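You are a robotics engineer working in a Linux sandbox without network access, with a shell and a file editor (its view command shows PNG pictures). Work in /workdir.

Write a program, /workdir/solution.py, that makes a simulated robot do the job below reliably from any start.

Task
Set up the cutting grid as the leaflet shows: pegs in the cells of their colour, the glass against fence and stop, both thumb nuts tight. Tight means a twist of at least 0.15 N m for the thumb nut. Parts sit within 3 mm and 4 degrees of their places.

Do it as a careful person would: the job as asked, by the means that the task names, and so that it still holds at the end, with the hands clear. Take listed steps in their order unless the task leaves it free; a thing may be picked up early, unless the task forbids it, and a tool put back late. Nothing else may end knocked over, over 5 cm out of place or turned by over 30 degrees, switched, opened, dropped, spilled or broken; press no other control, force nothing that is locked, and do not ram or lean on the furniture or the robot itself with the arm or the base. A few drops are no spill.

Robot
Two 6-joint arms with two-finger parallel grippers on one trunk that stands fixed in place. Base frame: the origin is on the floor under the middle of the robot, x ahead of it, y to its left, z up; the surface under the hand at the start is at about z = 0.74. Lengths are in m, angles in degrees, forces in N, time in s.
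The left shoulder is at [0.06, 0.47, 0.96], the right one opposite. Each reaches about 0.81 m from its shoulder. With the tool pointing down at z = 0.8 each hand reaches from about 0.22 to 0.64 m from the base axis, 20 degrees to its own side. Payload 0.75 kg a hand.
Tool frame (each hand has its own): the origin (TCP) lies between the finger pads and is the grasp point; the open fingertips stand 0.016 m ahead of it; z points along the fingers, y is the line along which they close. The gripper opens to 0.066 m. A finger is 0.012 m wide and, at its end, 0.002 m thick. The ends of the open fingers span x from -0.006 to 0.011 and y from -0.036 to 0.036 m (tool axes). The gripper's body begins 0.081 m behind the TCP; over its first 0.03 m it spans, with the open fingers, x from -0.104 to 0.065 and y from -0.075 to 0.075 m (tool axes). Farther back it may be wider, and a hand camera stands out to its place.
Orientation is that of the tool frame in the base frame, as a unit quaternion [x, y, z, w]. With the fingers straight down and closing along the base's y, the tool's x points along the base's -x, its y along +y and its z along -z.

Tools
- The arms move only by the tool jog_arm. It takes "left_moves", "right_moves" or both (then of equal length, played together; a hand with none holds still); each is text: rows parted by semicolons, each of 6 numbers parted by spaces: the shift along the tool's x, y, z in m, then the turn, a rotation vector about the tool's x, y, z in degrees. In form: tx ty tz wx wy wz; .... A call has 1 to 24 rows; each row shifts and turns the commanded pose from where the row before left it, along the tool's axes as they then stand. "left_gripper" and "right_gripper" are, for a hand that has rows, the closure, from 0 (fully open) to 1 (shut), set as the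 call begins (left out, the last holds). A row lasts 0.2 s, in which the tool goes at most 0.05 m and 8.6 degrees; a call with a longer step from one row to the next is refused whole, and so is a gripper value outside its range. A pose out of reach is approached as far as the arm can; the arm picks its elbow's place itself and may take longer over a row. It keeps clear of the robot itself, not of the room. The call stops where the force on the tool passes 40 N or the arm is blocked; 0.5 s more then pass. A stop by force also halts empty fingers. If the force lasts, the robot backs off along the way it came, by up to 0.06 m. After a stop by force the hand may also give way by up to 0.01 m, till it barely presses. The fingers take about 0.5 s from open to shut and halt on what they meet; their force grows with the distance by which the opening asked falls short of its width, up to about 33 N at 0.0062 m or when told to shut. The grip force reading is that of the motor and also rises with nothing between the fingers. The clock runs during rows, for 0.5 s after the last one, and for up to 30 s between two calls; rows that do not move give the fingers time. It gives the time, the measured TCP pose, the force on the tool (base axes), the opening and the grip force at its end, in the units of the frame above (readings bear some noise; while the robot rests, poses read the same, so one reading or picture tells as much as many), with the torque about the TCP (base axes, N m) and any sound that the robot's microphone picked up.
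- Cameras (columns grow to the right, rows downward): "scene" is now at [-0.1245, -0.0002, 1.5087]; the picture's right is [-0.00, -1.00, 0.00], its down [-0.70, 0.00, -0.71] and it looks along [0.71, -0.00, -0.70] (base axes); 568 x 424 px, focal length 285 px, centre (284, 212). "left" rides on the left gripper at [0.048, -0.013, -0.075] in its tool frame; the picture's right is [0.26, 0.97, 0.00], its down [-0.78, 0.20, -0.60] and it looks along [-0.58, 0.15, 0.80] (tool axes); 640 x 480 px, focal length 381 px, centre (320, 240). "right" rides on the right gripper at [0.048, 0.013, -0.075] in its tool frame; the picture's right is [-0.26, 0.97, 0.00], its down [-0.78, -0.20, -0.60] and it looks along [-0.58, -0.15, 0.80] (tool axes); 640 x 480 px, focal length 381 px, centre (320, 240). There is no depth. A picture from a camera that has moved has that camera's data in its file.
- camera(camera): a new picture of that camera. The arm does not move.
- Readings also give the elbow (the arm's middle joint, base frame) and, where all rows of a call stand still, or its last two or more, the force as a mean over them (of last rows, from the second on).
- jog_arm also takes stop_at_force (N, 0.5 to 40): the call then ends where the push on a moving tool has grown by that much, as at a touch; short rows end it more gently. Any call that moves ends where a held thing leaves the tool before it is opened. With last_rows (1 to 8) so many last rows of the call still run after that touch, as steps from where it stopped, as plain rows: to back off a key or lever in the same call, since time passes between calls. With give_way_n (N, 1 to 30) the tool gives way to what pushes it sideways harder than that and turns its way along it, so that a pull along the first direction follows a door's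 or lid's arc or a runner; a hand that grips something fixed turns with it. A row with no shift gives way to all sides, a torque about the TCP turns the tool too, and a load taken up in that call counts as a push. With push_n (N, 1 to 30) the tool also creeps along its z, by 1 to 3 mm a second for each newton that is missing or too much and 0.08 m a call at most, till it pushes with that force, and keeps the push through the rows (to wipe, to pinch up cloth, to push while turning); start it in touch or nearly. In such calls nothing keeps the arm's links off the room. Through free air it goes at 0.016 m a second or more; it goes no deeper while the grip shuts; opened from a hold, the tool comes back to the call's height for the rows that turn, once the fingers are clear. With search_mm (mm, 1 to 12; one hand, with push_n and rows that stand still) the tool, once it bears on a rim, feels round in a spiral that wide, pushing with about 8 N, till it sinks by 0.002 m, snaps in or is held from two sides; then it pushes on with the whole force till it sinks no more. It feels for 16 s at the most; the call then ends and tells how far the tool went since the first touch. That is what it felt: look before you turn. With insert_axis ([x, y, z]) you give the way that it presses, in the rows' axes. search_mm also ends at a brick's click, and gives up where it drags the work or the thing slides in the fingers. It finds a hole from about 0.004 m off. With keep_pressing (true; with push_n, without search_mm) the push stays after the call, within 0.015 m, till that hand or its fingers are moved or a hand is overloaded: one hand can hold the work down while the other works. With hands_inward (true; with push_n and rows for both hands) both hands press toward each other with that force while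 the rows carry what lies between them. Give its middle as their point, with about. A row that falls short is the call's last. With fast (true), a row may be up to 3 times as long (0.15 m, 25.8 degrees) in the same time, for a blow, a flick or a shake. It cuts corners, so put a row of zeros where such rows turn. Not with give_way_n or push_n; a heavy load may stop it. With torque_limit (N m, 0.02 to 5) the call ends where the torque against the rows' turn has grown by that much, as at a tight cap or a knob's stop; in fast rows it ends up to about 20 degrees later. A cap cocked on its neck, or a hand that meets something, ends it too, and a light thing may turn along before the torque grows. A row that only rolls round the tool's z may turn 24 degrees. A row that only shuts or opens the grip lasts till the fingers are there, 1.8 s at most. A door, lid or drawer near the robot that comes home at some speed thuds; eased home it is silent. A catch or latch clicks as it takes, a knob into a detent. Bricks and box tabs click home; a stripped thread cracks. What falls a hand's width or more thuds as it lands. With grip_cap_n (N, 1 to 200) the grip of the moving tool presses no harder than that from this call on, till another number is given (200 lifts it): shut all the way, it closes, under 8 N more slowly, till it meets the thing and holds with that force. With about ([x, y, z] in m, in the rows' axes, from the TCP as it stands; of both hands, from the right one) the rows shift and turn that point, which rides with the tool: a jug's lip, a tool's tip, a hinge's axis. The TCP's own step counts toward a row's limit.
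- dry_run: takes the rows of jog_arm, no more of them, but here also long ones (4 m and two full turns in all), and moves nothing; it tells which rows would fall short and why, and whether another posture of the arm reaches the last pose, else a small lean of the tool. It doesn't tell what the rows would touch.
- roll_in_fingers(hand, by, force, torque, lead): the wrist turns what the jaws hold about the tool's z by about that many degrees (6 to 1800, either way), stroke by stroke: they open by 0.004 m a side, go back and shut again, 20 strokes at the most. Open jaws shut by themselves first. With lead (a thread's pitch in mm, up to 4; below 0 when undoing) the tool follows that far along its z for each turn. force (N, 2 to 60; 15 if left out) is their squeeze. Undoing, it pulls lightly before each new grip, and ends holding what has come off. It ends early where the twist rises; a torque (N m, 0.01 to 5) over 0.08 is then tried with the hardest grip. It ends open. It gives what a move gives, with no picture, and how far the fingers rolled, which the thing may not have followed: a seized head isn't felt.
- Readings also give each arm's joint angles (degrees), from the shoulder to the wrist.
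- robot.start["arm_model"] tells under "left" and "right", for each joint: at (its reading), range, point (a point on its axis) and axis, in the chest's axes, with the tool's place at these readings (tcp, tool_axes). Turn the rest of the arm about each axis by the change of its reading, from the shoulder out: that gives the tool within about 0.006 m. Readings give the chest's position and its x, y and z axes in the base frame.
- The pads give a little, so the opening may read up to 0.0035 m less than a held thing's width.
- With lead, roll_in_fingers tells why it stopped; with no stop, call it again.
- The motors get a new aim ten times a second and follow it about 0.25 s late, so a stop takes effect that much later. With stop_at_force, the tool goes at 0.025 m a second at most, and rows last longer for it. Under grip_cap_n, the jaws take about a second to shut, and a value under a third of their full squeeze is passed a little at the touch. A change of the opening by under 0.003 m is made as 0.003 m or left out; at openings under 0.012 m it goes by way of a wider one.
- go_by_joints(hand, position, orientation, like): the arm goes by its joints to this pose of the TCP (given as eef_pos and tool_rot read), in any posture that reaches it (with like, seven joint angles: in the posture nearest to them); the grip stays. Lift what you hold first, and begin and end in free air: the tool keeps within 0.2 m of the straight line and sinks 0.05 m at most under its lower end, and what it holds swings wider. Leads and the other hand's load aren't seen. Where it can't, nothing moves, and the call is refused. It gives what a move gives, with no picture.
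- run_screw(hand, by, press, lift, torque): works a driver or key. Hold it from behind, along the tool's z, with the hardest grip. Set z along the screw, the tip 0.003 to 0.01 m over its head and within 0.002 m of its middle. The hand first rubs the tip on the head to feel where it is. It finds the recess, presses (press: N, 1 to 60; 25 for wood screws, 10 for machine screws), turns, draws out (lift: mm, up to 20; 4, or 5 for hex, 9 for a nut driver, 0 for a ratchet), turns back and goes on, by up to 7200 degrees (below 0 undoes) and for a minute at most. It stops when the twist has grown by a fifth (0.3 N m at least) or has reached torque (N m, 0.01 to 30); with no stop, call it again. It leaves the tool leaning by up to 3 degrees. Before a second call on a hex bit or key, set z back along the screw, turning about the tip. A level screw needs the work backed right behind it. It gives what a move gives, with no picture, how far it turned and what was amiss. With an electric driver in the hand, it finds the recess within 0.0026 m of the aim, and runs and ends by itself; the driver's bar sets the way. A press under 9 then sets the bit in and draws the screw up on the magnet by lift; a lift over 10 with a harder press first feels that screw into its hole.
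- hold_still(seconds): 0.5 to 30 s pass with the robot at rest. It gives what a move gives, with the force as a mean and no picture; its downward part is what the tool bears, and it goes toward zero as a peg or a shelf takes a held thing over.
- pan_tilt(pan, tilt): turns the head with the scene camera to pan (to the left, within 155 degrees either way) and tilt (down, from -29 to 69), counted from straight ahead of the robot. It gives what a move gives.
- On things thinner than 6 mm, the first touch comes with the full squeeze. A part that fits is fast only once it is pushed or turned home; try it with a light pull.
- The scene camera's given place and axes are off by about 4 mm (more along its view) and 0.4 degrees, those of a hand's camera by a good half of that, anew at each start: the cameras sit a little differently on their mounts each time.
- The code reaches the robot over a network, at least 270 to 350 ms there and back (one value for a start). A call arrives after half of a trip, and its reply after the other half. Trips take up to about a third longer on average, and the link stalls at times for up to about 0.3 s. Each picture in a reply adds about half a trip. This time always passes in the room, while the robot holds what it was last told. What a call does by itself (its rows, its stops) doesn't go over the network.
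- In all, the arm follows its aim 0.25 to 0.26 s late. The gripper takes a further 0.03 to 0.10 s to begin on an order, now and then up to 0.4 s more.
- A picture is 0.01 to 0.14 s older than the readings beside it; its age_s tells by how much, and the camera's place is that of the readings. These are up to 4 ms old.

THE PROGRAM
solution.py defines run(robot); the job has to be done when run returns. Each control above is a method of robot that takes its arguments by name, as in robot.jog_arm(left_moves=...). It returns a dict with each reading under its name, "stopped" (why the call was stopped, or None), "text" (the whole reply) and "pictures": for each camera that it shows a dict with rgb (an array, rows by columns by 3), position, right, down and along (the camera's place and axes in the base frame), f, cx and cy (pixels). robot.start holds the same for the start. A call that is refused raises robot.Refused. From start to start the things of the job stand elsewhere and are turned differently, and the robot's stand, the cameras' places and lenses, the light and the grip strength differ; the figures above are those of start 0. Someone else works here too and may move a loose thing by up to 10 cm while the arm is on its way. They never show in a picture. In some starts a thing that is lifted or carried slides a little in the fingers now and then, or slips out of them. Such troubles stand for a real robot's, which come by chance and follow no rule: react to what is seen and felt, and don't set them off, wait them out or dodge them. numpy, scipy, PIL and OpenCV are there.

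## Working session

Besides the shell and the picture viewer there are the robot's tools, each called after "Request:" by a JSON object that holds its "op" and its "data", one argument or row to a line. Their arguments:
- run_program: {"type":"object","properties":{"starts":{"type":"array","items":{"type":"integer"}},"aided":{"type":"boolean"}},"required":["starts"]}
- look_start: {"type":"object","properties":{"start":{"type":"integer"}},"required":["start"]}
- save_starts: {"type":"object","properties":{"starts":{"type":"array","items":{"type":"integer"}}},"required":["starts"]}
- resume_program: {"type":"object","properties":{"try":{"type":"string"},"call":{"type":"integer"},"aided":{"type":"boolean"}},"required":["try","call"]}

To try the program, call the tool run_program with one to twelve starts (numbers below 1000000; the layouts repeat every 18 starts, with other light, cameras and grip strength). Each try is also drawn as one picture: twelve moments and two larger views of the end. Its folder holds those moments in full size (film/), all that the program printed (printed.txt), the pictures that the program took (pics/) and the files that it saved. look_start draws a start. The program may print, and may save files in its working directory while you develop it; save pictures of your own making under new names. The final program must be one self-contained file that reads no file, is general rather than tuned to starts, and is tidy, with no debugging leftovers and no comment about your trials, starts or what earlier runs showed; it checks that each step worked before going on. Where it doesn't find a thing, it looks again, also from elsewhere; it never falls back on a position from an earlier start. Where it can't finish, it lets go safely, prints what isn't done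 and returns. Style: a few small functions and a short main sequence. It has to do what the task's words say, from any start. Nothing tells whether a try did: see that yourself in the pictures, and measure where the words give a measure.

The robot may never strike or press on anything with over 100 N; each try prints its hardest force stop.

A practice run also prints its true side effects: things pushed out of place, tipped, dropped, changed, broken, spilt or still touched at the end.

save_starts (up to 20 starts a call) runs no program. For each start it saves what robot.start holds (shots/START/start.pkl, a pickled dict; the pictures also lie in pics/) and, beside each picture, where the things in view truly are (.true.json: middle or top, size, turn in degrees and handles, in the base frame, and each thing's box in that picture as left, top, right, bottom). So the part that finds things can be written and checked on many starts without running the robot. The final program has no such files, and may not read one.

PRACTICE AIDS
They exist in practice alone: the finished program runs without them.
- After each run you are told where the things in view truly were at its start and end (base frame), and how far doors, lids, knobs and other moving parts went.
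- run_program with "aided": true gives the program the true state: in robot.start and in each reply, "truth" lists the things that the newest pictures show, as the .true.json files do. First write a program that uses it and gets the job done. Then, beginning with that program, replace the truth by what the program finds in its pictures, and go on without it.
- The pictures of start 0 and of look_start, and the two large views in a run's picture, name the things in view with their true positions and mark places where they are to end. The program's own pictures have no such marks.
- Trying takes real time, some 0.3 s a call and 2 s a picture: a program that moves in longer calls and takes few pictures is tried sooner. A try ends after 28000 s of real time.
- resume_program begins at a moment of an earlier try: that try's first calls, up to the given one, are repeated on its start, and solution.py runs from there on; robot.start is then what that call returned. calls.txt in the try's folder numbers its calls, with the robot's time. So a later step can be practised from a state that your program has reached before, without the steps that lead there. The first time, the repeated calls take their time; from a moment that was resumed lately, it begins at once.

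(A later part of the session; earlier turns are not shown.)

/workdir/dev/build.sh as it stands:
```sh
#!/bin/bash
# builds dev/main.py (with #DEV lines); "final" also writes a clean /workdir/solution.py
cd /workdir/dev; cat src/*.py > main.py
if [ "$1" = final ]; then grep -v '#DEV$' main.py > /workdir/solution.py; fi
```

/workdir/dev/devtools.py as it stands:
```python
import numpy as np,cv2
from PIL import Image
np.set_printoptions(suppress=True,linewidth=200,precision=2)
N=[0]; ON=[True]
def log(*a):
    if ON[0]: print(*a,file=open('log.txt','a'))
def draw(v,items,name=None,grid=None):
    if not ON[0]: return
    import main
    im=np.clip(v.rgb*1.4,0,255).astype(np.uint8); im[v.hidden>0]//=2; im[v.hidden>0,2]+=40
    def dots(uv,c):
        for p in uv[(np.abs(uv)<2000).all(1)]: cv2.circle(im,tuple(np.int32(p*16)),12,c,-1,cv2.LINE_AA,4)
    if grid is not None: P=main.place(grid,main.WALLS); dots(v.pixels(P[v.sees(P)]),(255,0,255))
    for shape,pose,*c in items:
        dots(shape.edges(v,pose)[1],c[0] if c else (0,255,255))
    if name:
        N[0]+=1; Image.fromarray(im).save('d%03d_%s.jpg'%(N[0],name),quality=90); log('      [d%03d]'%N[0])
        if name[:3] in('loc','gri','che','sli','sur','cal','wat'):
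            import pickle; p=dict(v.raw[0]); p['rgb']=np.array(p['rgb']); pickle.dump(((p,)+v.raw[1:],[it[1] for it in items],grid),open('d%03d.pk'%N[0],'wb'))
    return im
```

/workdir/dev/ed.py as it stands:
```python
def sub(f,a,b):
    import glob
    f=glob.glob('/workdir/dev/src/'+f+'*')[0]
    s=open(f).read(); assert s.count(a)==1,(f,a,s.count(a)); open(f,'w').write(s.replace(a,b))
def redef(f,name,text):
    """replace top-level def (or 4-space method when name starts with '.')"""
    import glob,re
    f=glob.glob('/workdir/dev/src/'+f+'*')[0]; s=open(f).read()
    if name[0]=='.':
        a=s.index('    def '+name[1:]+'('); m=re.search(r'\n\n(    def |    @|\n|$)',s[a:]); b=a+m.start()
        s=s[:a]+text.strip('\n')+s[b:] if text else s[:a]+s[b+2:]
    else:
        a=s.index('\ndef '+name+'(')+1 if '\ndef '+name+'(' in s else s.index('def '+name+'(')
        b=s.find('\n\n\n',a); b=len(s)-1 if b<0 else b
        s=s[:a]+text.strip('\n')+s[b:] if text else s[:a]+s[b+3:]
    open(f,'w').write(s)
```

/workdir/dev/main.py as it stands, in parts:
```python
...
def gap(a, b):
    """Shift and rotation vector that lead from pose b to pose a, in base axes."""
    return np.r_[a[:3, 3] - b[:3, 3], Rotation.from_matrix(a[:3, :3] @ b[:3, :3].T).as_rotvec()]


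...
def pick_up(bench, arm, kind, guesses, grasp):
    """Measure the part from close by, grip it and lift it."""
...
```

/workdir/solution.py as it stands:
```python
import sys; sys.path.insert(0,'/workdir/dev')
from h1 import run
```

Request:
{"op": "run_program", "data": {
  "starts": [132,133,134,135,136,137,138,139,140,141,142,143],
  "aided": true
}}

```text
start 132: the program crashed; ended at 142 s after 56 calls; force stops 0; side effects: none; picture: runs/058_start132/film.png
truly, at the start (base frame, m): waffle cutting grid middle [0.429, 0.07, 0.748], turned -91.0 degrees; squaring fence middle [0.304, 0.327, 0.752], turned -56.0 degrees; glass stop middle [0.555, 0.319, 0.753], turned -24.0 degrees; bar foot middle [0.498, 0.302, 0.757], turned -11.0 degrees; bar foot middle [0.502, -0.187, 0.757], turned -74.0 degrees; long teal glass strip middle [0.467, 0.431, 0.759], turned -92.0 degrees; guide bar middle [0.482, -0.317, 0.747], turned -87.0 degrees; thumb nut middle [0.601, -0.031, 0.748], turned -56.0 degrees; thumb nut middle [0.332, -0.217, 0.748], turned 0.0 degrees; strip rest middle [0.467, 0.431, 0.749], turned -92.0 degrees
truly, at the end (base frame, m): waffle cutting grid middle [0.429, 0.07, 0.748], turned -91.0 degrees; squaring fence middle [0.304, 0.327, 0.752], turned -56.0 degrees; glass stop middle [0.555, 0.319, 0.753], turned -24.0 degrees; bar foot middle [0.498, 0.302, 0.757], turned -11.0 degrees; bar foot middle [0.502, -0.187, 0.757], turned -74.0 degrees; long teal glass strip middle [0.467, 0.431, 0.759], turned -92.0 degrees; guide bar middle [0.482, -0.317, 0.747], turned -87.0 degrees; thumb nut middle [0.601, -0.031, 0.748], turned -56.0 degrees; thumb nut middle [0.332, -0.217, 0.748], turned 0.0 degrees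; strip rest middle [0.467, 0.431, 0.749], turned -92.0 degrees; cutting grid leaflet middle [0.781, 0.139, 0.873], turned -84.0 degrees
Traceback (most recent call last):
  File "/workdir/dev/h1.py", line 42, in run
    try: advance(bench,stage)
         ~~~~~~~^^^^^^^^^^^^^
  File "/workdir/dev/main.py", line 1474, in advance
    held, target = fetch(bench, arm, kind_of(name), part, PLACES[name])
                   ~~~~~^^^^^^^^^^^^^^^^^^^^^^^^^^^^^^^^^^^^^^^^^^^^^^^
  File "/workdir/dev/main.py", line 1431, in fetch
    return pick_up(bench, arm, kind, [pose] * (gap(pose, guesses[0]) != 0).any() + guesses, grasp), target
                                     ~~~~~~~^~~~~~~~~~~~~~~~~~~~~~~~~~~~~~~~~~~~
TypeError: can't multiply sequence by non-int of type 'numpy.bool'

start 133: the program crashed; ended at 196 s after 81 calls; force stops 0; side effects: none; picture: runs/058_start133/film.png
truly, at the start (base frame, m): waffle cutting grid middle [0.469, 0.076, 0.748], turned 84.0 degrees; squaring fence middle [0.404, 0.421, 0.752], turned -67.0 degrees; glass stop middle [0.413, 0.321, 0.753], turned -118.0 degrees; bar foot middle [0.344, 0.373, 0.757], turned -71.0 degrees; bar foot middle [0.361, -0.225, 0.757], turned 55.0 degrees; long teal glass strip middle [0.564, 0.383, 0.759], turned -90.0 degrees; guide bar middle [0.621, -0.275, 0.747], turned 118.0 degrees; thumb nut middle [0.442, -0.114, 0.748], turned -108.0 degrees; thumb nut middle [0.618, -0.172, 0.748], turned -63.0 degrees
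truly, at the end (base frame, m): waffle cutting grid middle [0.351, 0.134, 0.748], turned 85.0 degrees; squaring fence middle [0.404, 0.421, 0.752], turned -67.0 degrees; glass stop middle [0.413, 0.321, 0.753], turned -118.0 degrees; bar foot middle [0.344, 0.373, 0.757], turned -71.0 degrees; bar foot middle [0.361, -0.225, 0.757], turned 55.0 degrees; long teal glass strip middle [0.564, 0.383, 0.759], turned -90.0 degrees; guide bar middle [0.621, -0.275, 0.747], turned 118.0 degrees; thumb nut middle [0.442, -0.114, 0.748], turned -108.0 degrees; thumb nut middle [0.618, -0.172, 0.748], turned -63.0 degrees; strip rest middle [0.564, 0.383, 0.749], turned -90.0 degrees
Traceback (most recent call last):
  File "/workdir/dev/h1.py", line 42, in run
    try: advance(bench,stage)
         ~~~~~~~^^^^^^^^^^^^^
  File "/workdir/dev/main.py", line 1474, in advance
    held, target = fetch(bench, arm, kind_of(name), part, PLACES[name])
                   ~~~~~^^^^^^^^^^^^^^^^^^^^^^^^^^^^^^^^^^^^^^^^^^^^^^^
  File "/workdir/dev/main.py", line 1431, in fetch
    return pick_up(bench, arm, kind, [pose] * (gap(pose, guesses[0]) != 0).any() + guesses, grasp), target
                                     ~~~~~~~^~~~~~~~~~~~~~~~~~~~~~~~~~~~~~~~~~~~
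TypeError: can't multiply sequence by non-int of type 'numpy.bool'

start 134: the program crashed; ended at 144 s after 57 calls; force stops 0; side effects: none; picture: runs/058_start134/film.png
truly, at the start (base frame, m): waffle cutting grid middle [0.423, 0.103, 0.748], turned -95.0 degrees; squaring fence middle [0.347, 0.403, 0.752], turned 151.0 degrees; glass stop middle [0.42, 0.333, 0.753], turned -149.0 degrees; bar foot middle [0.473, 0.37, 0.757], turned 115.0 degrees; bar foot middle [0.5, -0.231, 0.757], turned 23.0 degrees; long teal glass strip middle [0.554, 0.361, 0.759], turned -98.0 degrees; guide bar middle [0.638, -0.234, 0.747], turned -140.0 degrees; thumb nut middle [0.588, -0.092, 0.748], turned 94.0 degrees; thumb nut middle [0.336, -0.094, 0.748], turned 112.0 degrees
truly, at the end (base frame, m): waffle cutting grid middle [0.423, 0.103, 0.748], turned -95.0 degrees; squaring fence middle [0.347, 0.403, 0.752], turned 151.0 degrees; glass stop middle [0.42, 0.333, 0.753], turned -149.0 degrees; bar foot middle [0.473, 0.37, 0.757], turned 115.0 degrees; bar foot middle [0.5, -0.231, 0.757], turned 23.0 degrees; long teal glass strip middle [0.554, 0.361, 0.759], turned -98.0 degrees; guide bar middle [0.638, -0.234, 0.747], turned -140.0 degrees; thumb nut middle [0.588, -0.092, 0.748], turned 94.0 degrees; thumb nut middle [0.336, -0.094, 0.748], turned 112.0 degrees; strip rest middle [0.554, 0.361, 0.749], turned -98.0 degrees
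Traceback (most recent call last):
  File "/workdir/dev/h1.py", line 42, in run
    try: advance(bench,stage)
         ~~~~~~~^^^^^^^^^^^^^
  File "/workdir/dev/main.py", line 1474, in advance
    held, target = fetch(bench, arm, kind_of(name), part, PLACES[name])
                   ~~~~~^^^^^^^^^^^^^^^^^^^^^^^^^^^^^^^^^^^^^^^^^^^^^^^
  File "/workdir/dev/main.py", line 1431, in fetch
    return pick_up(bench, arm, kind, [pose] * (gap(pose, guesses[0]) != 0).any() + guesses, grasp), target
                                     ~~~~~~~^~~~~~~~~~~~~~~~~~~~~~~~~~~~~~~~~~~~
TypeError: can't multiply sequence by non-int of type 'numpy.bool'

start 135: the program crashed; ended at 142 s after 56 calls; force stops 0; side effects: none; picture: runs/058_start135/film.png
truly, at the start (base frame, m): waffle cutting grid middle [0.502, 0.084, 0.748], turned -85.0 degrees; squaring fence middle [0.462, 0.355, 0.752], turned -169.0 degrees; glass stop middle [0.452, 0.298, 0.753], turned -28.0 degrees; bar foot middle [0.368, 0.44, 0.757], turned 17.0 degrees; bar foot middle [0.329, 0.099, 0.757], turned 104.0 degrees; long teal glass strip middle [0.662, 0.349, 0.759], turned -118.0 degrees; guide bar middle [0.311, -0.145, 0.747], turned 2.0 degrees; thumb nut middle [0.393, -0.123, 0.748], turned -59.0 degrees; thumb nut middle [0.414, -0.187, 0.748], turned -71.0 degrees
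truly, at the end (base frame, m): waffle cutting grid middle [0.502, 0.084, 0.748], turned -85.0 degrees; squaring fence middle [0.462, 0.355, 0.752], turned -169.0 degrees; glass stop middle [0.452, 0.298, 0.753], turned -28.0 degrees; bar foot middle [0.368, 0.44, 0.757], turned 17.0 degrees; bar foot middle [0.329, 0.099, 0.757], turned 104.0 degrees; long teal glass strip middle [0.662, 0.349, 0.759], turned -118.0 degrees; guide bar middle [0.311, -0.145, 0.747], turned 2.0 degrees; thumb nut middle [0.393, -0.123, 0.748], turned -59.0 degrees; thumb nut middle [0.414, -0.187, 0.748], turned -71.0 degrees; strip rest middle [0.662, 0.349, 0.749], turned -118.0 degrees
Traceback (most recent call last):
  File "/workdir/dev/h1.py", line 42, in run
    try: advance(bench,stage)
         ~~~~~~~^^^^^^^^^^^^^
  File "/workdir/dev/main.py", line 1474, in advance
    held, target = fetch(bench, arm, kind_of(name), part, PLACES[name])
                   ~~~~~^^^^^^^^^^^^^^^^^^^^^^^^^^^^^^^^^^^^^^^^^^^^^^^
  File "/workdir/dev/main.py", line 1431, in fetch
    return pick_up(bench, arm, kind, [pose] * (gap(pose, guesses[0]) != 0).any() + guesses, grasp), target
                                     ~~~~~~~^~~~~~~~~~~~~~~~~~~~~~~~~~~~~~~~~~~~
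TypeError: can't multiply sequence by non-int of type 'numpy.bool'

start 136: the program crashed; ended at 195 s after 80 calls; force stops 0; side effects: none; picture: runs/058_start136/film.png
truly, at the start (base frame, m): waffle cutting grid middle [0.466, -0.043, 0.748], turned -91.0 degrees; squaring fence middle [0.367, 0.228, 0.752], turned 101.0 degrees; glass stop middle [0.446, 0.193, 0.753], turned -172.0 degrees; bar foot middle [0.29, 0.034, 0.757], turned 174.0 degrees; bar foot middle [0.404, -0.251, 0.757], turned 29.0 degrees; long teal glass strip middle [0.612, 0.25, 0.759], turned -78.0 degrees; guide bar middle [0.487, -0.313, 0.747], turned 3.0 degrees; thumb nut middle [0.342, -0.307, 0.748], turned 78.0 degrees; thumb nut middle [0.664, -0.371, 0.748], turned 59.0 degrees; strip rest middle [0.612, 0.25, 0.749], turned -78.0 degrees; cutting grid leaflet middle [0.743, -0.09, 0.873], turned -81.0 degrees
truly, at the end (base frame, m): waffle cutting grid middle [0.443, -0.035, 0.748], turned -91.0 degrees; squaring fence middle [0.367, 0.228, 0.752], turned 101.0 degrees; glass stop middle [0.446, 0.193, 0.753], turned -172.0 degrees; bar foot middle [0.29, 0.034, 0.757], turned 174.0 degrees; bar foot middle [0.404, -0.251, 0.757], turned 29.0 degrees; long teal glass strip middle [0.612, 0.25, 0.759], turned -78.0 degrees; guide bar middle [0.487, -0.313, 0.747], turned 3.0 degrees; thumb nut middle [0.342, -0.307, 0.748], turned 78.0 degrees; thumb nut middle [0.664, -0.371, 0.748], turned 59.0 degrees; strip rest middle [0.612, 0.25, 0.749], turned -78.0 degrees
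Traceback (most recent call last):
  File "/workdir/dev/h1.py", line 42, in run
    try: advance(bench,stage)
         ~~~~~~~^^^^^^^^^^^^^
  File "/workdir/dev/main.py", line 1474, in advance
    held, target = fetch(bench, arm, kind_of(name), part, PLACES[name])
                   ~~~~~^^^^^^^^^^^^^^^^^^^^^^^^^^^^^^^^^^^^^^^^^^^^^^^
  File "/workdir/dev/main.py", line 1431, in fetch
    return pick_up(bench, arm, kind, [pose] * (gap(pose, guesses[0]) != 0).any() + guesses, grasp), target
                                     ~~~~~~~^~~~~~~~~~~~~~~~~~~~~~~~~~~~~~~~~~~~
TypeError: can't multiply sequence by non-int of type 'numpy.bool'

start 137: the program crashed; ended at 133 s after 54 calls; force stops 0; side effects: none; picture: runs/058_start137/film.png
truly, at the start (base frame, m): waffle cutting grid middle [0.491, 0.093, 0.748], turned -88.0 degrees; squaring fence middle [0.417, 0.379, 0.752], turned -128.0 degrees; glass stop middle [0.499, 0.333, 0.753], turned -14.0 degrees; bar foot middle [0.272, 0.245, 0.757], turned 65.0 degrees; bar foot middle [0.442, -0.136, 0.757], turned -156.0 degrees; long teal glass strip middle [0.57, 0.364, 0.759], turned -83.0 degrees; guide bar middle [0.667, -0.238, 0.747], turned 83.0 degrees; thumb nut middle [0.526, -0.139, 0.748], turned -26.0 degrees; thumb nut middle [0.58, -0.126, 0.748], turned 11.0 degrees; strip rest middle [0.57, 0.364, 0.749], turned -83.0 degrees
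truly, at the end (base frame, m): waffle cutting grid middle [0.491, 0.093, 0.748], turned -88.0 degrees; squaring fence middle [0.417, 0.379, 0.752], turned -128.0 degrees; glass stop middle [0.499, 0.333, 0.753], turned -14.0 degrees; bar foot middle [0.272, 0.245, 0.757], turned 65.0 degrees; bar foot middle [0.442, -0.136, 0.757], turned -156.0 degrees; long teal glass strip middle [0.57, 0.364, 0.759], turned -83.0 degrees; guide bar middle [0.667, -0.238, 0.747], turned 83.0 degrees; thumb nut middle [0.526, -0.139, 0.748], turned -26.0 degrees; thumb nut middle [0.58, -0.126, 0.748], turned 11.0 degrees; strip rest middle [0.57, 0.364, 0.749], turned -83.0 degrees; cutting grid leaflet middle [0.757, 0.132, 0.873], turned -86.0 degrees
Traceback (most recent call last):
  File "/workdir/dev/h1.py", line 42, in run
    try: advance(bench,stage)
         ~~~~~~~^^^^^^^^^^^^^
  File "/workdir/dev/main.py", line 1474, in advance
    held, target = fetch(bench, arm, kind_of(name), part, PLACES[name])
                   ~~~~~^^^^^^^^^^^^^^^^^^^^^^^^^^^^^^^^^^^^^^^^^^^^^^^
  File "/workdir/dev/main.py", line 1431, in fetch
    return pick_up(bench, arm, kind, [pose] * (gap(pose, guesses[0]) != 0).any() + guesses, grasp), target
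                                     ~~~~~~~^~~~~~~~~~~~~~~~~~~~~~~~~~~~~~~~~~~~
TypeError: can't multiply sequence by non-int of type 'numpy.bool'

start 138: the program crashed; ended at 192 s after 79 calls; force stops 0; side effects: none; picture: runs/058_start138/film.png
truly, at the start (base frame, m): waffle cutting grid middle [0.438, -0.031, 0.748], turned -22.0 degrees; squaring fence middle [0.326, 0.255, 0.752], turned 95.0 degrees; glass stop middle [0.406, 0.167, 0.753], turned -137.0 degrees; bar foot middle [0.446, 0.272, 0.757], turned -10.0 degrees; bar foot middle [0.332, -0.307, 0.757], turned 98.0 degrees; long teal glass strip middle [0.567, 0.238, 0.759], turned -117.0 degrees; guide bar middle [0.537, -0.342, 0.747], turned 5.0 degrees; thumb nut middle [0.378, -0.323, 0.748], turned -171.0 degrees; thumb nut middle [0.431, -0.282, 0.748], turned -120.0 degrees; strip rest middle [0.567, 0.238, 0.749], turned -117.0 degrees; cutting grid leaflet middle [0.762, -0.128, 0.873], turned -83.0 degrees
truly, at the end (base frame, m): waffle cutting grid middle [0.386, 0.016, 0.748], turned -22.0 degrees; squaring fence middle [0.326, 0.255, 0.752], turned 95.0 degrees; glass stop middle [0.406, 0.167, 0.753], turned -137.0 degrees; bar foot middle [0.446, 0.272, 0.757], turned -10.0 degrees; bar foot middle [0.332, -0.307, 0.757], turned 98.0 degrees; long teal glass strip middle [0.567, 0.238, 0.759], turned -117.0 degrees; guide bar middle [0.537, -0.342, 0.747], turned 5.0 degrees; thumb nut middle [0.378, -0.323, 0.748], turned -171.0 degrees; thumb nut middle [0.431, -0.282, 0.748], turned -120.0 degrees; strip rest middle [0.567, 0.238, 0.749], turned -117.0 degrees
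Traceback (most recent call last):
  File "/workdir/dev/h1.py", line 42, in run
    try: advance(bench,stage)
         ~~~~~~~^^^^^^^^^^^^^
  File "/workdir/dev/main.py", line 1474, in advance
    held, target = fetch(bench, arm, kind_of(name), part, PLACES[name])
                   ~~~~~^^^^^^^^^^^^^^^^^^^^^^^^^^^^^^^^^^^^^^^^^^^^^^^
  File "/workdir/dev/main.py", line 1431, in fetch
    return pick_up(bench, arm, kind, [pose] * (gap(pose, guesses[0]) != 0).any() + guesses, grasp), target
                                     ~~~~~~~^~~~~~~~~~~~~~~~~~~~~~~~~~~~~~~~~~~~
TypeError: can't multiply sequence by non-int of type 'numpy.bool'

start 139: the program crashed; ended at 144 s after 56 calls; force stops 0; side effects: none; picture: runs/058_start139/film.png
truly, at the start (base frame, m): waffle cutting grid middle [0.434, 0.103, 0.748], turned -3.0 degrees; squaring fence middle [0.318, 0.433, 0.752], turned 54.0 degrees; glass stop middle [0.569, 0.28, 0.753], turned -168.0 degrees; bar foot middle [0.36, 0.315, 0.757], turned 155.0 degrees; bar foot middle [0.436, -0.093, 0.757], turned 20.0 degrees; long teal glass strip middle [0.589, 0.409, 0.759], turned -84.0 degrees; guide bar middle [0.509, -0.231, 0.747], turned 111.0 degrees; thumb nut middle [0.6, -0.051, 0.748], turned -123.0 degrees; thumb nut middle [0.572, -0.126, 0.748], turned 84.0 degrees
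truly, at the end (base frame, m): waffle cutting grid middle [0.434, 0.103, 0.748], turned -3.0 degrees; squaring fence middle [0.318, 0.433, 0.752], turned 54.0 degrees; glass stop middle [0.569, 0.28, 0.753], turned -168.0 degrees; bar foot middle [0.36, 0.315, 0.757], turned 155.0 degrees; bar foot middle [0.436, -0.093, 0.757], turned 20.0 degrees; long teal glass strip middle [0.589, 0.409, 0.759], turned -84.0 degrees; guide bar middle [0.509, -0.231, 0.747], turned 111.0 degrees; thumb nut middle [0.6, -0.051, 0.748], turned -123.0 degrees; thumb nut middle [0.572, -0.126, 0.748], turned 84.0 degrees; strip rest middle [0.589, 0.409, 0.749], turned -84.0 degrees
Traceback (most recent call last):
  File "/workdir/dev/h1.py", line 42, in run
    try: advance(bench,stage)
         ~~~~~~~^^^^^^^^^^^^^
  File "/workdir/dev/main.py", line 1474, in advance
    held, target = fetch(bench, arm, kind_of(name), part, PLACES[name])
                   ~~~~~^^^^^^^^^^^^^^^^^^^^^^^^^^^^^^^^^^^^^^^^^^^^^^^
  File "/workdir/dev/main.py", line 1431, in fetch
    return pick_up(bench, arm, kind, [pose] * (gap(pose, guesses[0]) != 0).any() + guesses, grasp), target
                                     ~~~~~~~^~~~~~~~~~~~~~~~~~~~~~~~~~~~~~~~~~~~
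TypeError: can't multiply sequence by non-int of type 'numpy.bool'

start 140: the program crashed; ended at 138 s after 55 calls; force stops 0; side effects: none; picture: runs/058_start140/film.png
truly, at the start (base frame, m): waffle cutting grid middle [0.438, 0.119, 0.748], turned -7.0 degrees; squaring fence middle [0.289, 0.444, 0.752], turned -105.0 degrees; glass stop middle [0.384, 0.282, 0.753], turned -105.0 degrees; bar foot middle [0.361, 0.516, 0.757], turned 143.0 degrees; bar foot middle [0.289, -0.048, 0.757], turned 0.0 degrees; long teal glass strip middle [0.581, 0.385, 0.759], turned -80.0 degrees; guide bar middle [0.48, -0.081, 0.747], turned -98.0 degrees; thumb nut middle [0.428, -0.18, 0.748], turned -61.0 degrees; thumb nut middle [0.564, -0.231, 0.748], turned -112.0 degrees; cutting grid leaflet middle [0.744, 0.073, 0.873], turned -93.0 degrees
truly, at the end (base frame, m): waffle cutting grid middle [0.438, 0.119, 0.748], turned -7.0 degrees; squaring fence middle [0.289, 0.444, 0.752], turned -105.0 degrees; glass stop middle [0.384, 0.282, 0.753], turned -105.0 degrees; bar foot middle [0.361, 0.516, 0.757], turned 143.0 degrees; bar foot middle [0.289, -0.048, 0.757], turned 0.0 degrees; long teal glass strip middle [0.581, 0.385, 0.759], turned -80.0 degrees; guide bar middle [0.48, -0.081, 0.747], turned -98.0 degrees; thumb nut middle [0.428, -0.18, 0.748], turned -61.0 degrees; thumb nut middle [0.564, -0.231, 0.748], turned -112.0 degrees; strip rest middle [0.581, 0.385, 0.749], turned -80.0 degrees
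Traceback (most recent call last):
  File "/workdir/dev/h1.py", line 42, in run
    try: advance(bench,stage)
         ~~~~~~~^^^^^^^^^^^^^
  File "/workdir/dev/main.py", line 1474, in advance
    held, target = fetch(bench, arm, kind_of(name), part, PLACES[name])
                   ~~~~~^^^^^^^^^^^^^^^^^^^^^^^^^^^^^^^^^^^^^^^^^^^^^^^
  File "/workdir/dev/main.py", line 1431, in fetch
    return pick_up(bench, arm, kind, [pose] * (gap(pose, guesses[0]) != 0).any() + guesses, grasp), target
                                     ~~~~~~~^~~~~~~~~~~~~~~~~~~~~~~~~~~~~~~~~~~~
TypeError: can't multiply sequence by non-int of type 'numpy.bool'

start 141: the program crashed; ended at 144 s after 56 calls; force stops 0; side effects: none; picture: runs/058_start141/film.png
truly, at the start (base frame, m): waffle cutting grid middle [0.386, 0.072, 0.748], turned -6.0 degrees; squaring fence middle [0.329, 0.443, 0.752], turned 78.0 degrees; glass stop middle [0.416, 0.304, 0.753], turned -140.0 degrees; bar foot middle [0.276, 0.267, 0.757], turned -138.0 degrees; bar foot middle [0.469, -0.221, 0.757], turned -92.0 degrees; long teal glass strip middle [0.585, 0.314, 0.759], turned -127.0 degrees; guide bar middle [0.479, -0.094, 0.747], turned -86.0 degrees; thumb nut middle [0.296, -0.148, 0.748], turned -102.0 degrees; thumb nut middle [0.547, -0.196, 0.748], turned 144.0 degrees; strip rest middle [0.585, 0.314, 0.749], turned -127.0 degrees; cutting grid leaflet middle [0.718, -0.017, 0.873], turned -97.0 degrees
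truly, at the end (base frame, m): waffle cutting grid middle [0.386, 0.072, 0.748], turned -6.0 degrees; squaring fence middle [0.329, 0.443, 0.752], turned 78.0 degrees; glass stop middle [0.416, 0.304, 0.753], turned -140.0 degrees; bar foot middle [0.276, 0.267, 0.757], turned -138.0 degrees; bar foot middle [0.469, -0.221, 0.757], turned -92.0 degrees; long teal glass strip middle [0.585, 0.314, 0.759], turned -127.0 degrees; guide bar middle [0.479, -0.094, 0.747], turned -86.0 degrees; thumb nut middle [0.296, -0.148, 0.748], turned -102.0 degrees; thumb nut middle [0.547, -0.196, 0.748], turned 144.0 degrees; strip rest middle [0.585, 0.314, 0.749], turned -127.0 degrees
Traceback (most recent call last):
  File "/workdir/dev/h1.py", line 42, in run
    try: advance(bench,stage)
         ~~~~~~~^^^^^^^^^^^^^
  File "/workdir/dev/main.py", line 1474, in advance
    held, target = fetch(bench, arm, kind_of(name), part, PLACES[name])
                   ~~~~~^^^^^^^^^^^^^^^^^^^^^^^^^^^^^^^^^^^^^^^^^^^^^^^
  File "/workdir/dev/main.py", line 1431, in fetch
    return pick_up(bench, arm, kind, [pose] * (gap(pose, guesses[0]) != 0).any() + guesses, grasp), target
                                     ~~~~~~~^~~~~~~~~~~~~~~~~~~~~~~~~~~~~~~~~~~~
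TypeError: can't multiply sequence by non-int of type 'numpy.bool'

start 142: the program crashed; ended at 142 s after 56 calls; force stops 0; side effects: none; picture: runs/058_start142/film.png
truly, at the start (base frame, m): waffle cutting grid middle [0.39, 0.006, 0.748], turned -99.0 degrees; squaring fence middle [0.326, 0.314, 0.752], turned 28.0 degrees; glass stop middle [0.304, 0.23, 0.753], turned 34.0 degrees; bar foot middle [0.677, 0.299, 0.757], turned 78.0 degrees; bar foot middle [0.54, -0.19, 0.757], turned 4.0 degrees; long teal glass strip middle [0.477, 0.322, 0.759], turned -78.0 degrees; guide bar middle [0.599, -0.333, 0.747], turned 56.0 degrees; thumb nut middle [0.471, -0.24, 0.748], turned -9.0 degrees; thumb nut middle [0.426, -0.349, 0.748], turned -147.0 degrees
truly, at the end (base frame, m): waffle cutting grid middle [0.39, 0.006, 0.748], turned -99.0 degrees; squaring fence middle [0.326, 0.314, 0.752], turned 28.0 degrees; glass stop middle [0.304, 0.23, 0.753], turned 34.0 degrees; bar foot middle [0.677, 0.299, 0.757], turned 78.0 degrees; bar foot middle [0.54, -0.19, 0.757], turned 4.0 degrees; long teal glass strip middle [0.477, 0.322, 0.759], turned -78.0 degrees; guide bar middle [0.599, -0.333, 0.747], turned 56.0 degrees; thumb nut middle [0.471, -0.24, 0.748], turned -9.0 degrees; thumb nut middle [0.426, -0.349, 0.748], turned -147.0 degrees; strip rest middle [0.477, 0.322, 0.749], turned -78.0 degrees
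Traceback (most recent call last):
  File "/workdir/dev/h1.py", line 42, in run
    try: advance(bench,stage)
         ~~~~~~~^^^^^^^^^^^^^
  File "/workdir/dev/main.py", line 1474, in advance
    held, target = fetch(bench, arm, kind_of(name), part, PLACES[name])
                   ~~~~~^^^^^^^^^^^^^^^^^^^^^^^^^^^^^^^^^^^^^^^^^^^^^^^
  File "/workdir/dev/main.py", line 1431, in fetch
    return pick_up(bench, arm, kind, [pose] * (gap(pose, guesses[0]) != 0).any() + guesses, grasp), target
                                     ~~~~~~~^~~~~~~~~~~~~~~~~~~~~~~~~~~~~~~~~~~~
TypeError: can't multiply sequence by non-int of type 'numpy.bool'

start 143: the program crashed; ended at 137 s after 56 calls; force stops 0; side effects: none; picture: runs/058_start143/film.png
truly, at the start (base frame, m): waffle cutting grid middle [0.469, 0.105, 0.748], turned -92.0 degrees; squaring fence middle [0.339, 0.326, 0.752], turned -109.0 degrees; glass stop middle [0.315, 0.232, 0.753], turned -126.0 degrees; bar foot middle [0.288, 0.046, 0.757], turned 153.0 degrees; bar foot middle [0.27, -0.151, 0.757], turned -125.0 degrees; long teal glass strip middle [0.559, 0.384, 0.759], turned -72.0 degrees; guide bar middle [0.388, -0.157, 0.747], turned -168.0 degrees; thumb nut middle [0.515, -0.112, 0.748], turned 20.0 degrees; thumb nut middle [0.531, -0.234, 0.748], turned 112.0 degrees
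truly, at the end (base frame, m): waffle cutting grid middle [0.469, 0.105, 0.748], turned -92.0 degrees; squaring fence middle [0.339, 0.326, 0.752], turned -109.0 degrees; glass stop middle [0.315, 0.232, 0.753], turned -126.0 degrees; bar foot middle [0.288, 0.046, 0.757], turned 153.0 degrees; bar foot middle [0.27, -0.151, 0.757], turned -125.0 degrees; long teal glass strip middle [0.559, 0.384, 0.759], turned -72.0 degrees; guide bar middle [0.388, -0.157, 0.747], turned -168.0 degrees; thumb nut middle [0.515, -0.112, 0.748], turned 20.0 degrees; thumb nut middle [0.531, -0.234, 0.748], turned 112.0 degrees; strip rest middle [0.559, 0.384, 0.749], turned -72.0 degrees
Traceback (most recent call last):
  File "/workdir/dev/h1.py", line 42, in run
    try: advance(bench,stage)
         ~~~~~~~^^^^^^^^^^^^^
  File "/workdir/dev/main.py", line 1474, in advance
    held, target = fetch(bench, arm, kind_of(name), part, PLACES[name])
                   ~~~~~^^^^^^^^^^^^^^^^^^^^^^^^^^^^^^^^^^^^^^^^^^^^^^^
  File "/workdir/dev/main.py", line 1431, in fetch
    return pick_up(bench, arm, kind, [pose] * (gap(pose, guesses[0]) != 0).any() + guesses, grasp), target
                                     ~~~~~~~^~~~~~~~~~~~~~~~~~~~~~~~~~~~~~~~~~~~
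TypeError: can't multiply sequence by non-int of type 'numpy.bool'
```

```bash
cd /workdir/dev; cat > /tmp/x.py <<'EOF'
from ed import *
sub('k','''    return pick_up(bench, arm, kind, [pose] * (gap(pose, guesses[0]) != 0).any() + guesses, grasp), target''','''    return pick_up(bench, arm, kind, [pose] + guesses, grasp), target''')
EOF
PYTHONPATH=. python /tmp/x.py; ./build.sh; python -m pyflakes main.py 2>/dev/null | head; rm -rf /workdir/runs/058_*; df -h /workdir | tail -1
```

```text
/dev/vda        252G   14G   68G  17% /
```

Request:
{"op": "run_program", "data": {
  "starts": [132],
  "aided": true
}}

```text
start 132: the program ran to its end; ended at 908 s after 422 calls; force stops 0; side effects: none; picture: runs/059_start132/film.png
truly, at the start (base frame, m): waffle cutting grid middle [0.429, 0.07, 0.748], turned -91.0 degrees; squaring fence middle [0.304, 0.327, 0.752], turned -56.0 degrees; glass stop middle [0.555, 0.319, 0.753], turned -24.0 degrees; bar foot middle [0.498, 0.302, 0.757], turned -11.0 degrees; bar foot middle [0.502, -0.187, 0.757], turned -74.0 degrees; long teal glass strip middle [0.467, 0.431, 0.759], turned -92.0 degrees; guide bar middle [0.482, -0.317, 0.747], turned -87.0 degrees; thumb nut middle [0.601, -0.031, 0.748], turned -56.0 degrees; thumb nut middle [0.332, -0.217, 0.748], turned 0.0 degrees; strip rest middle [0.467, 0.431, 0.749], turned -92.0 degrees
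truly, at the end (base frame, m): waffle cutting grid middle [0.429, 0.07, 0.748], turned -91.0 degrees; squaring fence middle [0.321, 0.259, 0.758], turned -78.0 degrees; glass stop middle [0.43, 0.187, 0.759], turned -91.0 degrees; bar foot middle [0.498, 0.302, 0.757], turned -11.0 degrees; bar foot middle [0.502, -0.187, 0.757], turned -74.0 degrees; long teal glass strip middle [0.467, 0.431, 0.759], turned -92.0 degrees; guide bar middle [0.482, -0.317, 0.747], turned -87.0 degrees; thumb nut middle [0.601, -0.031, 0.748], turned -56.0 degrees; thumb nut middle [0.332, -0.217, 0.748], turned 0.0 degrees; strip rest middle [0.467, 0.431, 0.749], turned -92.0 degrees
STUCK None the fence is not in sight
```

```bash
cd /workdir/dev; ./ls_ 059 132 | head -50; W=140 ./lx 059 132 TROUBLE 25 12
```

```text
TRUTH grid(429 70 -91)
SAVED ['stop', 'fence'] t 128.0
TRUTH grid(429 70 -91)
  survey [-0.71  0.01  0.51]
===== job stop left [0.56 0.31] [0.44 0.18]
  grasp 0.4 along -0.0 pitch 0 [-17.37  59.75  59.15  -0.    61.1  -83.28] [-37.38  49.96  77.32  -0.01  52.73 -35.89] 0.11
TROUBLE the stop has slipped in the fingers 
===== aside stop False [0.39 0.48]
TRUTH grid(429 70 -91)
  survey [-0.62 -1.93  0.48]
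===== job stop left [0.39 0.47] [0.44 0.18]
  grasp 0.1 along -0.0 pitch 0 [  0.84  32.44 113.68  -0.    33.89   0.33] [-37.37  49.95  77.3   -0.01  52.79 -35.89] 0.11
TROUBLE the stop has slipped in the fingers 
===== aside stop False [0.42 0.57]
TRUTH grid(429 70 -91)
  survey [-0.71 -0.01  0.47]
===== job stop left [0.41 0.56] [0.44 0.18]
  grasp 0.2 along -0.0 pitch 0 [ 14.87  36.85 104.91  -0.    38.24  15.11] [-37.36  49.93  77.35   0.01  52.72 -35.9 ] 0.11
  CHECK stop 1 [ 0.14  0.05 -0.11]
TRUTH grid(429 70 -91) stop[-117 -1 -10 0]
  survey [-0.15 -0.33  0.31]
===== job fence left [0.31 0.32] [0.39 0.15]
  grasp 0.6 along 0.014 pitch 0 [-29.14  26.44 125.72  -0.    27.84  27.46] [-43.03  46.74  83.78  -0.01  49.49  48.33] 0.11
TROUBLE the left arm was stopped on its way 
TRUTH grid(429 70 -91) TILT fence 90 at [0.337, 0.259, 0.758] stop[-117 -1 -10 0]
  survey [-0.2  -0.28  0.36]
===== job fence left [0.34 0.25] [0.39 0.15]
  grasp 0.8 along 0.014 pitch 0 [-31.04  31.71 120.09 -23.66  18.11  86.24] [-43.02  46.74  83.8   -0.02  49.5   48.35] 0.077
TROUBLE the fingers did not get the fence 
TRUTH grid(429 70 -91) TILT fence 90 at [0.337, 0.26, 0.758] stop[-117 -1 -10 0]
  survey [-0.12 -0.45  0.35]
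===== job fence left [0.34 0.25] [0.39 0.15]
  grasp 1.6 along 0.013 pitch 10 [-37.36  32.4  117.19   8.22  22.95  47.27] [-46.27  50.71  76.57   8.14  60.1   40.54] 0.088
TROUBLE the fingers did not get the fence 
TRUTH grid(429 70 -91) TILT fence 90 at [0.335, 0.26, 0.757] stop[-117 -1 -10 0]
  survey [-0.12 -0.5   0.33]
===== job fence left [0.34 0.25] [0.39 0.15]
  grasp 1.6 along 0.013 pitch 10 [-36.58  32.21 117.97   4.21  21.67  50.1 ] [-46.28  50.73  76.46   8.12  60.17  40.57] 0.086
TROUBLE the fingers did not get the fence 
TRUTH grid(429 70 -91) TILT fence 89 at [0.332, 0.26, 0.757] stop[-117 -1 -10 0]
  survey [-0.24 -0.07  0.35]
===== job fence left [0.33 0.25] [0.39 0.15]
  grasp 0.6 along 0.014 pitch 0 [-37.04  33.39 111.95   0.    34.66  44.15] [-43.02  46.74  83.81  -0.01  49.48  48.33] 0.11
TROUBLE the fingers did not get the fence 
TRUTH grid(429 70 -91) TILT fence 89 at [0.33, 0.26, 0.758] stop[-117 -1 -10 0]
  survey [-0.09 -0.48  0.35]
===== job fence left [0.33 0.25] [0.39 0.15]
  grasp 0.6 along 0.014 pitch 0 [-37.35  33.31 112.12   0.    34.57  41.97] [-43.02  46.74  83.79  -0.01  49.49  48.34] 0.11
TROUBLE the fingers did not get the fence 
TRUTH grid(429 70 -91) TILT fence 89 at [0.328, 0.26, 0.758] stop[-117 -1 -10 0]
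  cal right 1.8 [-1.59 -0.35  0.5   2.52  1.02 -0.33] [0.43 0.07] -91.45
   grid fit 700 714 misfit 0.0 [-0.5  0.3  0.3  0.  -0.   0. ]
  cal right 1.8 [-1.6  -0.35  0.52  2.52  1.01 -0.32] [0.43 0.07] -91.47
   grid fit 741 743 misfit 0.0 [-0.1  0.3  0.4  0.1  0.1 -0. ]
  cal right 1.8 [-1.58 -0.35  0.52  2.5   1.01 -0.26] [0.43 0.07] -91.51
SAVED ['stop', 'fence'] t 128.0
TRUTH grid(429 70 -91)
  survey [-0.71  0.01  0.51]
  scene stop [(array([0.56, 0.31]), 1.76)]
  scene fence [(array([0.3 , 0.32]), 1.65)]
  scene foot [(array([0.5, 0.3]), 1.81), (array([ 0.5 , -0.19]), 1.86)]
  scene glass [(array([0.47, 0.42]), 1.84)]
  scene bar [(array([ 0.48, -0.32]), 1.68)]
  scene nut [(array([ 0.6 , -0.04]), 1.77), (array([ 0.33, -0.22]), 1.68)] [d001]
===== job stop left [0.56 0.31] [0.44 0.18]
   grid fit 896 915 misfit 0.0 [-0.1 -0.1 -0.1  0.   0.   0. ] [d002]
  locate stop 0.99 0.99 [ 6.25 -1.27  0.   -0.    0.   -0.09] z 0.0 [d003]
  grasp 0.4 along -0.0 pitch 0 [-17.37  59.75  59.15  -0.    61.1  -83.28] [-37.38  49.96  77.32  -0.01  52.73 -35.89] 0.11
  locate stop 1.0 1.0 [-1.31  2.09  0.   -0.   -0.   -0.16] z 0.0 [d004]
   press 0.6 [ 1.5 -0.6  4.1]
   press -0.4 [ 2.9 -1.7  4.8]
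  at grasp [-0.86 -0.18  0.1   0.04  0.08 -0.1 ] [ 2.9 -1.7  4.8] raised 0.0
  gripped stop 0.0169 [ 0.    1.16  0.   -0.17 -0.    0.11] row 2.83543756431944 [d005]
  in hand stop 0.0169 -0.2
  in hand stop 0.0169 -4.78 [d006]
TROUBLE the stop has slipped in the fingers 
===== aside stop False [0.39 0.48]
   press 4.9 [-0.5 -0.5  5. ]
   press 2.4 [1.2 0.1 5.4]
   press 2.2 [-2.4 -0.2  8.7]
TRUTH grid(429 70 -91)
  survey [-0.62 -1.93  0.48]
  scene stop [(array([0.39, 0.47]), 1.78)]
  scene fence [(array([0.31, 0.32]), 1.66)]
  scene foot [(array([0.5, 0.3]), 1.74), (array([ 0.5 , -0.19]), 1.84)]
  scene glass [(array([0.47, 0.43]), 1.83)]
  scene bar [(array([ 0.48, -0.32]), 1.68)]
  scene nut [(array([ 0.6 , -0.04]), 1.77), (array([ 0.33, -0.22]), 1.7)] [d007]
```

```bash
cd /workdir/dev; W=140 ./lx 059 132 TROUBLE 10 22 3; grep -n -i -E "left the tool|leaves|thud|slip" /workdir/runs/059_start132/jog.txt | cut -c1-420 | head; ls /workdir/runs/059_start132/ | head -80 | tr '\n' ' '
```

```text
===== job fence left [0.31 0.32] [0.39 0.15]
   grid fit 826 848 misfit 0.0 [ 0.  -0.1 -0.4  0.1  0.1 -0. ] [d026]
  locate fence 1.0 1.0 [ 2.16  2.12  0.   -0.    0.    3.4 ] z 0.0 [d027]
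  grasp 0.6 along 0.014 pitch 0 [-29.14  26.44 125.72  -0.    27.84  27.46] [-43.03  46.74  83.78  -0.01  49.49  48.33] 0.11
  locate fence 0.99 0.99 [ 0.93  0.35  0.   -0.    0.    0.13] z 0.0 [d028]
   press 0.5 [-0.8 -0.1  5.1]
   press -1.2 [-1.9  0.5  5.6]
  at grasp [-0.94  0.44 -0.7  -0.02  0.42  0.15] [-1.9  0.5  5.6] raised 0.0
  gripped fence 0.0169 [ 0.    0.13  0.    0.05  0.   -0.14] row 0.1290856002665624 [d029]
  in hand fence 0.0169 -0.03
TROUBLE the left arm was stopped on its way 
TRUTH grid(429 70 -91) TILT fence 90 at [0.337, 0.259, 0.758] stop[-117 -1 -10 0]
  survey [-0.2  -0.28  0.36]
  scene fence [(array([0.34, 0.25]), 1.64)]
  scene foot [(array([0.5, 0.3]), 1.72), (array([ 0.5 , -0.19]), 1.82)]
  scene glass [(array([0.47, 0.42]), 1.85)]
  scene bar [(array([ 0.48, -0.32]), 1.69)]
  scene nut [(array([ 0.6 , -0.04]), 1.77), (array([ 0.33, -0.22]), 1.72)] [d030]
===== job fence left [0.34 0.25] [0.39 0.15]
   grid fit 855 874 misfit 0.0 [-0.1  0.2 -0.1  0.   0.   0. ] [d031]
  locate fence 0.72 0.62 [  3.21  -0.14  -3.62 -11.8   -6.67  -5.37] z -3.6 [d032]
  grasp 0.8 along 0.014 pitch 0 [-31.04  31.71 120.09 -23.66  18.11  86.24] [-43.02  46.74  83.8   -0.02  49.5   48.35] 0.077
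  locate fence 0.53 0.59 [-5.84 -7.66  3.62 11.96  6.37  2.46] z 0.0 [d033]
   press 0.5 [-3.1  3.4  3.9]
   press -0.5 [-2.2  2.6  4.6]
  at grasp [ 0.69 -1.56 -0.03  0.09 -0.13 -0.01] [-2.2  2.6  4.6] raised 0.0
  width 0.0129
TROUBLE the fingers did not get the fence 
TRUTH grid(429 70 -91) TILT fence 90 at [0.337, 0.26, 0.758] stop[-117 -1 -10 0]
  survey [-0.12 -0.45  0.35]
  scene fence [(array([0.34, 0.25]), 1.59)]
  scene foot [(array([0.5, 0.3]), 1.79), (array([ 0.5 , -0.19]), 1.79)]
  scene glass [(array([0.47, 0.42]), 1.85)]
124:left 10 aim [-43.25  40.1   81.49   2.17  60.66  47.14] lag [-0.29 -0.02 -0.96 -0.09  0.32  0.3 ] [388.5 166.6 835.5] [ 3.2 -3.4  1.1] 0.01 0.0 {} stopped in row 9 (left hand): the held thing left the tool; the commanded pose is now the measured one ['stopped in row 9 (left hand): the held thing left the tool; the commanded pose is now the measured one']
calls.txt d001.pk d001_survey.jpg d002.pk d002_grid.jpg d003.pk d003_loc_stop.jpg d004.pk d004_loc_stop.jpg d005.pk d005_grip_stop.jpg d006.pk d006_slid_stop.jpg d007.pk d007_survey.jpg d008.pk d008_grid.jpg d009.pk d009_loc_stop.jpg d010.pk d010_loc_stop.jpg d011.pk d011_grip_stop.jpg d012.pk d012_slid_stop.jpg d013.pk d013_survey.jpg d014.pk d014_grid.jpg d015.pk d015_loc_stop.jpg d016.pk d016_loc_stop.jpg d017.pk d017_grip_stop.jpg d018.pk d018_watch_stop.jpg d019.pk d019_watch_stop.jpg d020.pk d020_watch_stop.jpg d021.pk d021_watch_stop.jpg d022.pk d022_watch_stop.jpg d023.pk d023_grid.jpg d024.pk d024_loc_stop.jpg d025.pk d025_survey.jpg d026.pk d026_grid.jpg d027.pk d027_loc_fence.jpg d028.pk d028_loc_fence.jpg d029.pk d029_grip_fence.jpg d030.pk d030_survey.jpg d031.pk d031_grid.jpg d032.pk d032_loc_fence.jpg d033.pk d033_loc_fence.jpg d034.pk d034_survey.jpg d035.pk d035_grid.jpg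 d036.pk d036_loc_fence.jpg d037.pk d037_loc_fence.jpg d038.pk d038_survey.jpg d039.pk d039_grid.jpg d040.pk 
```

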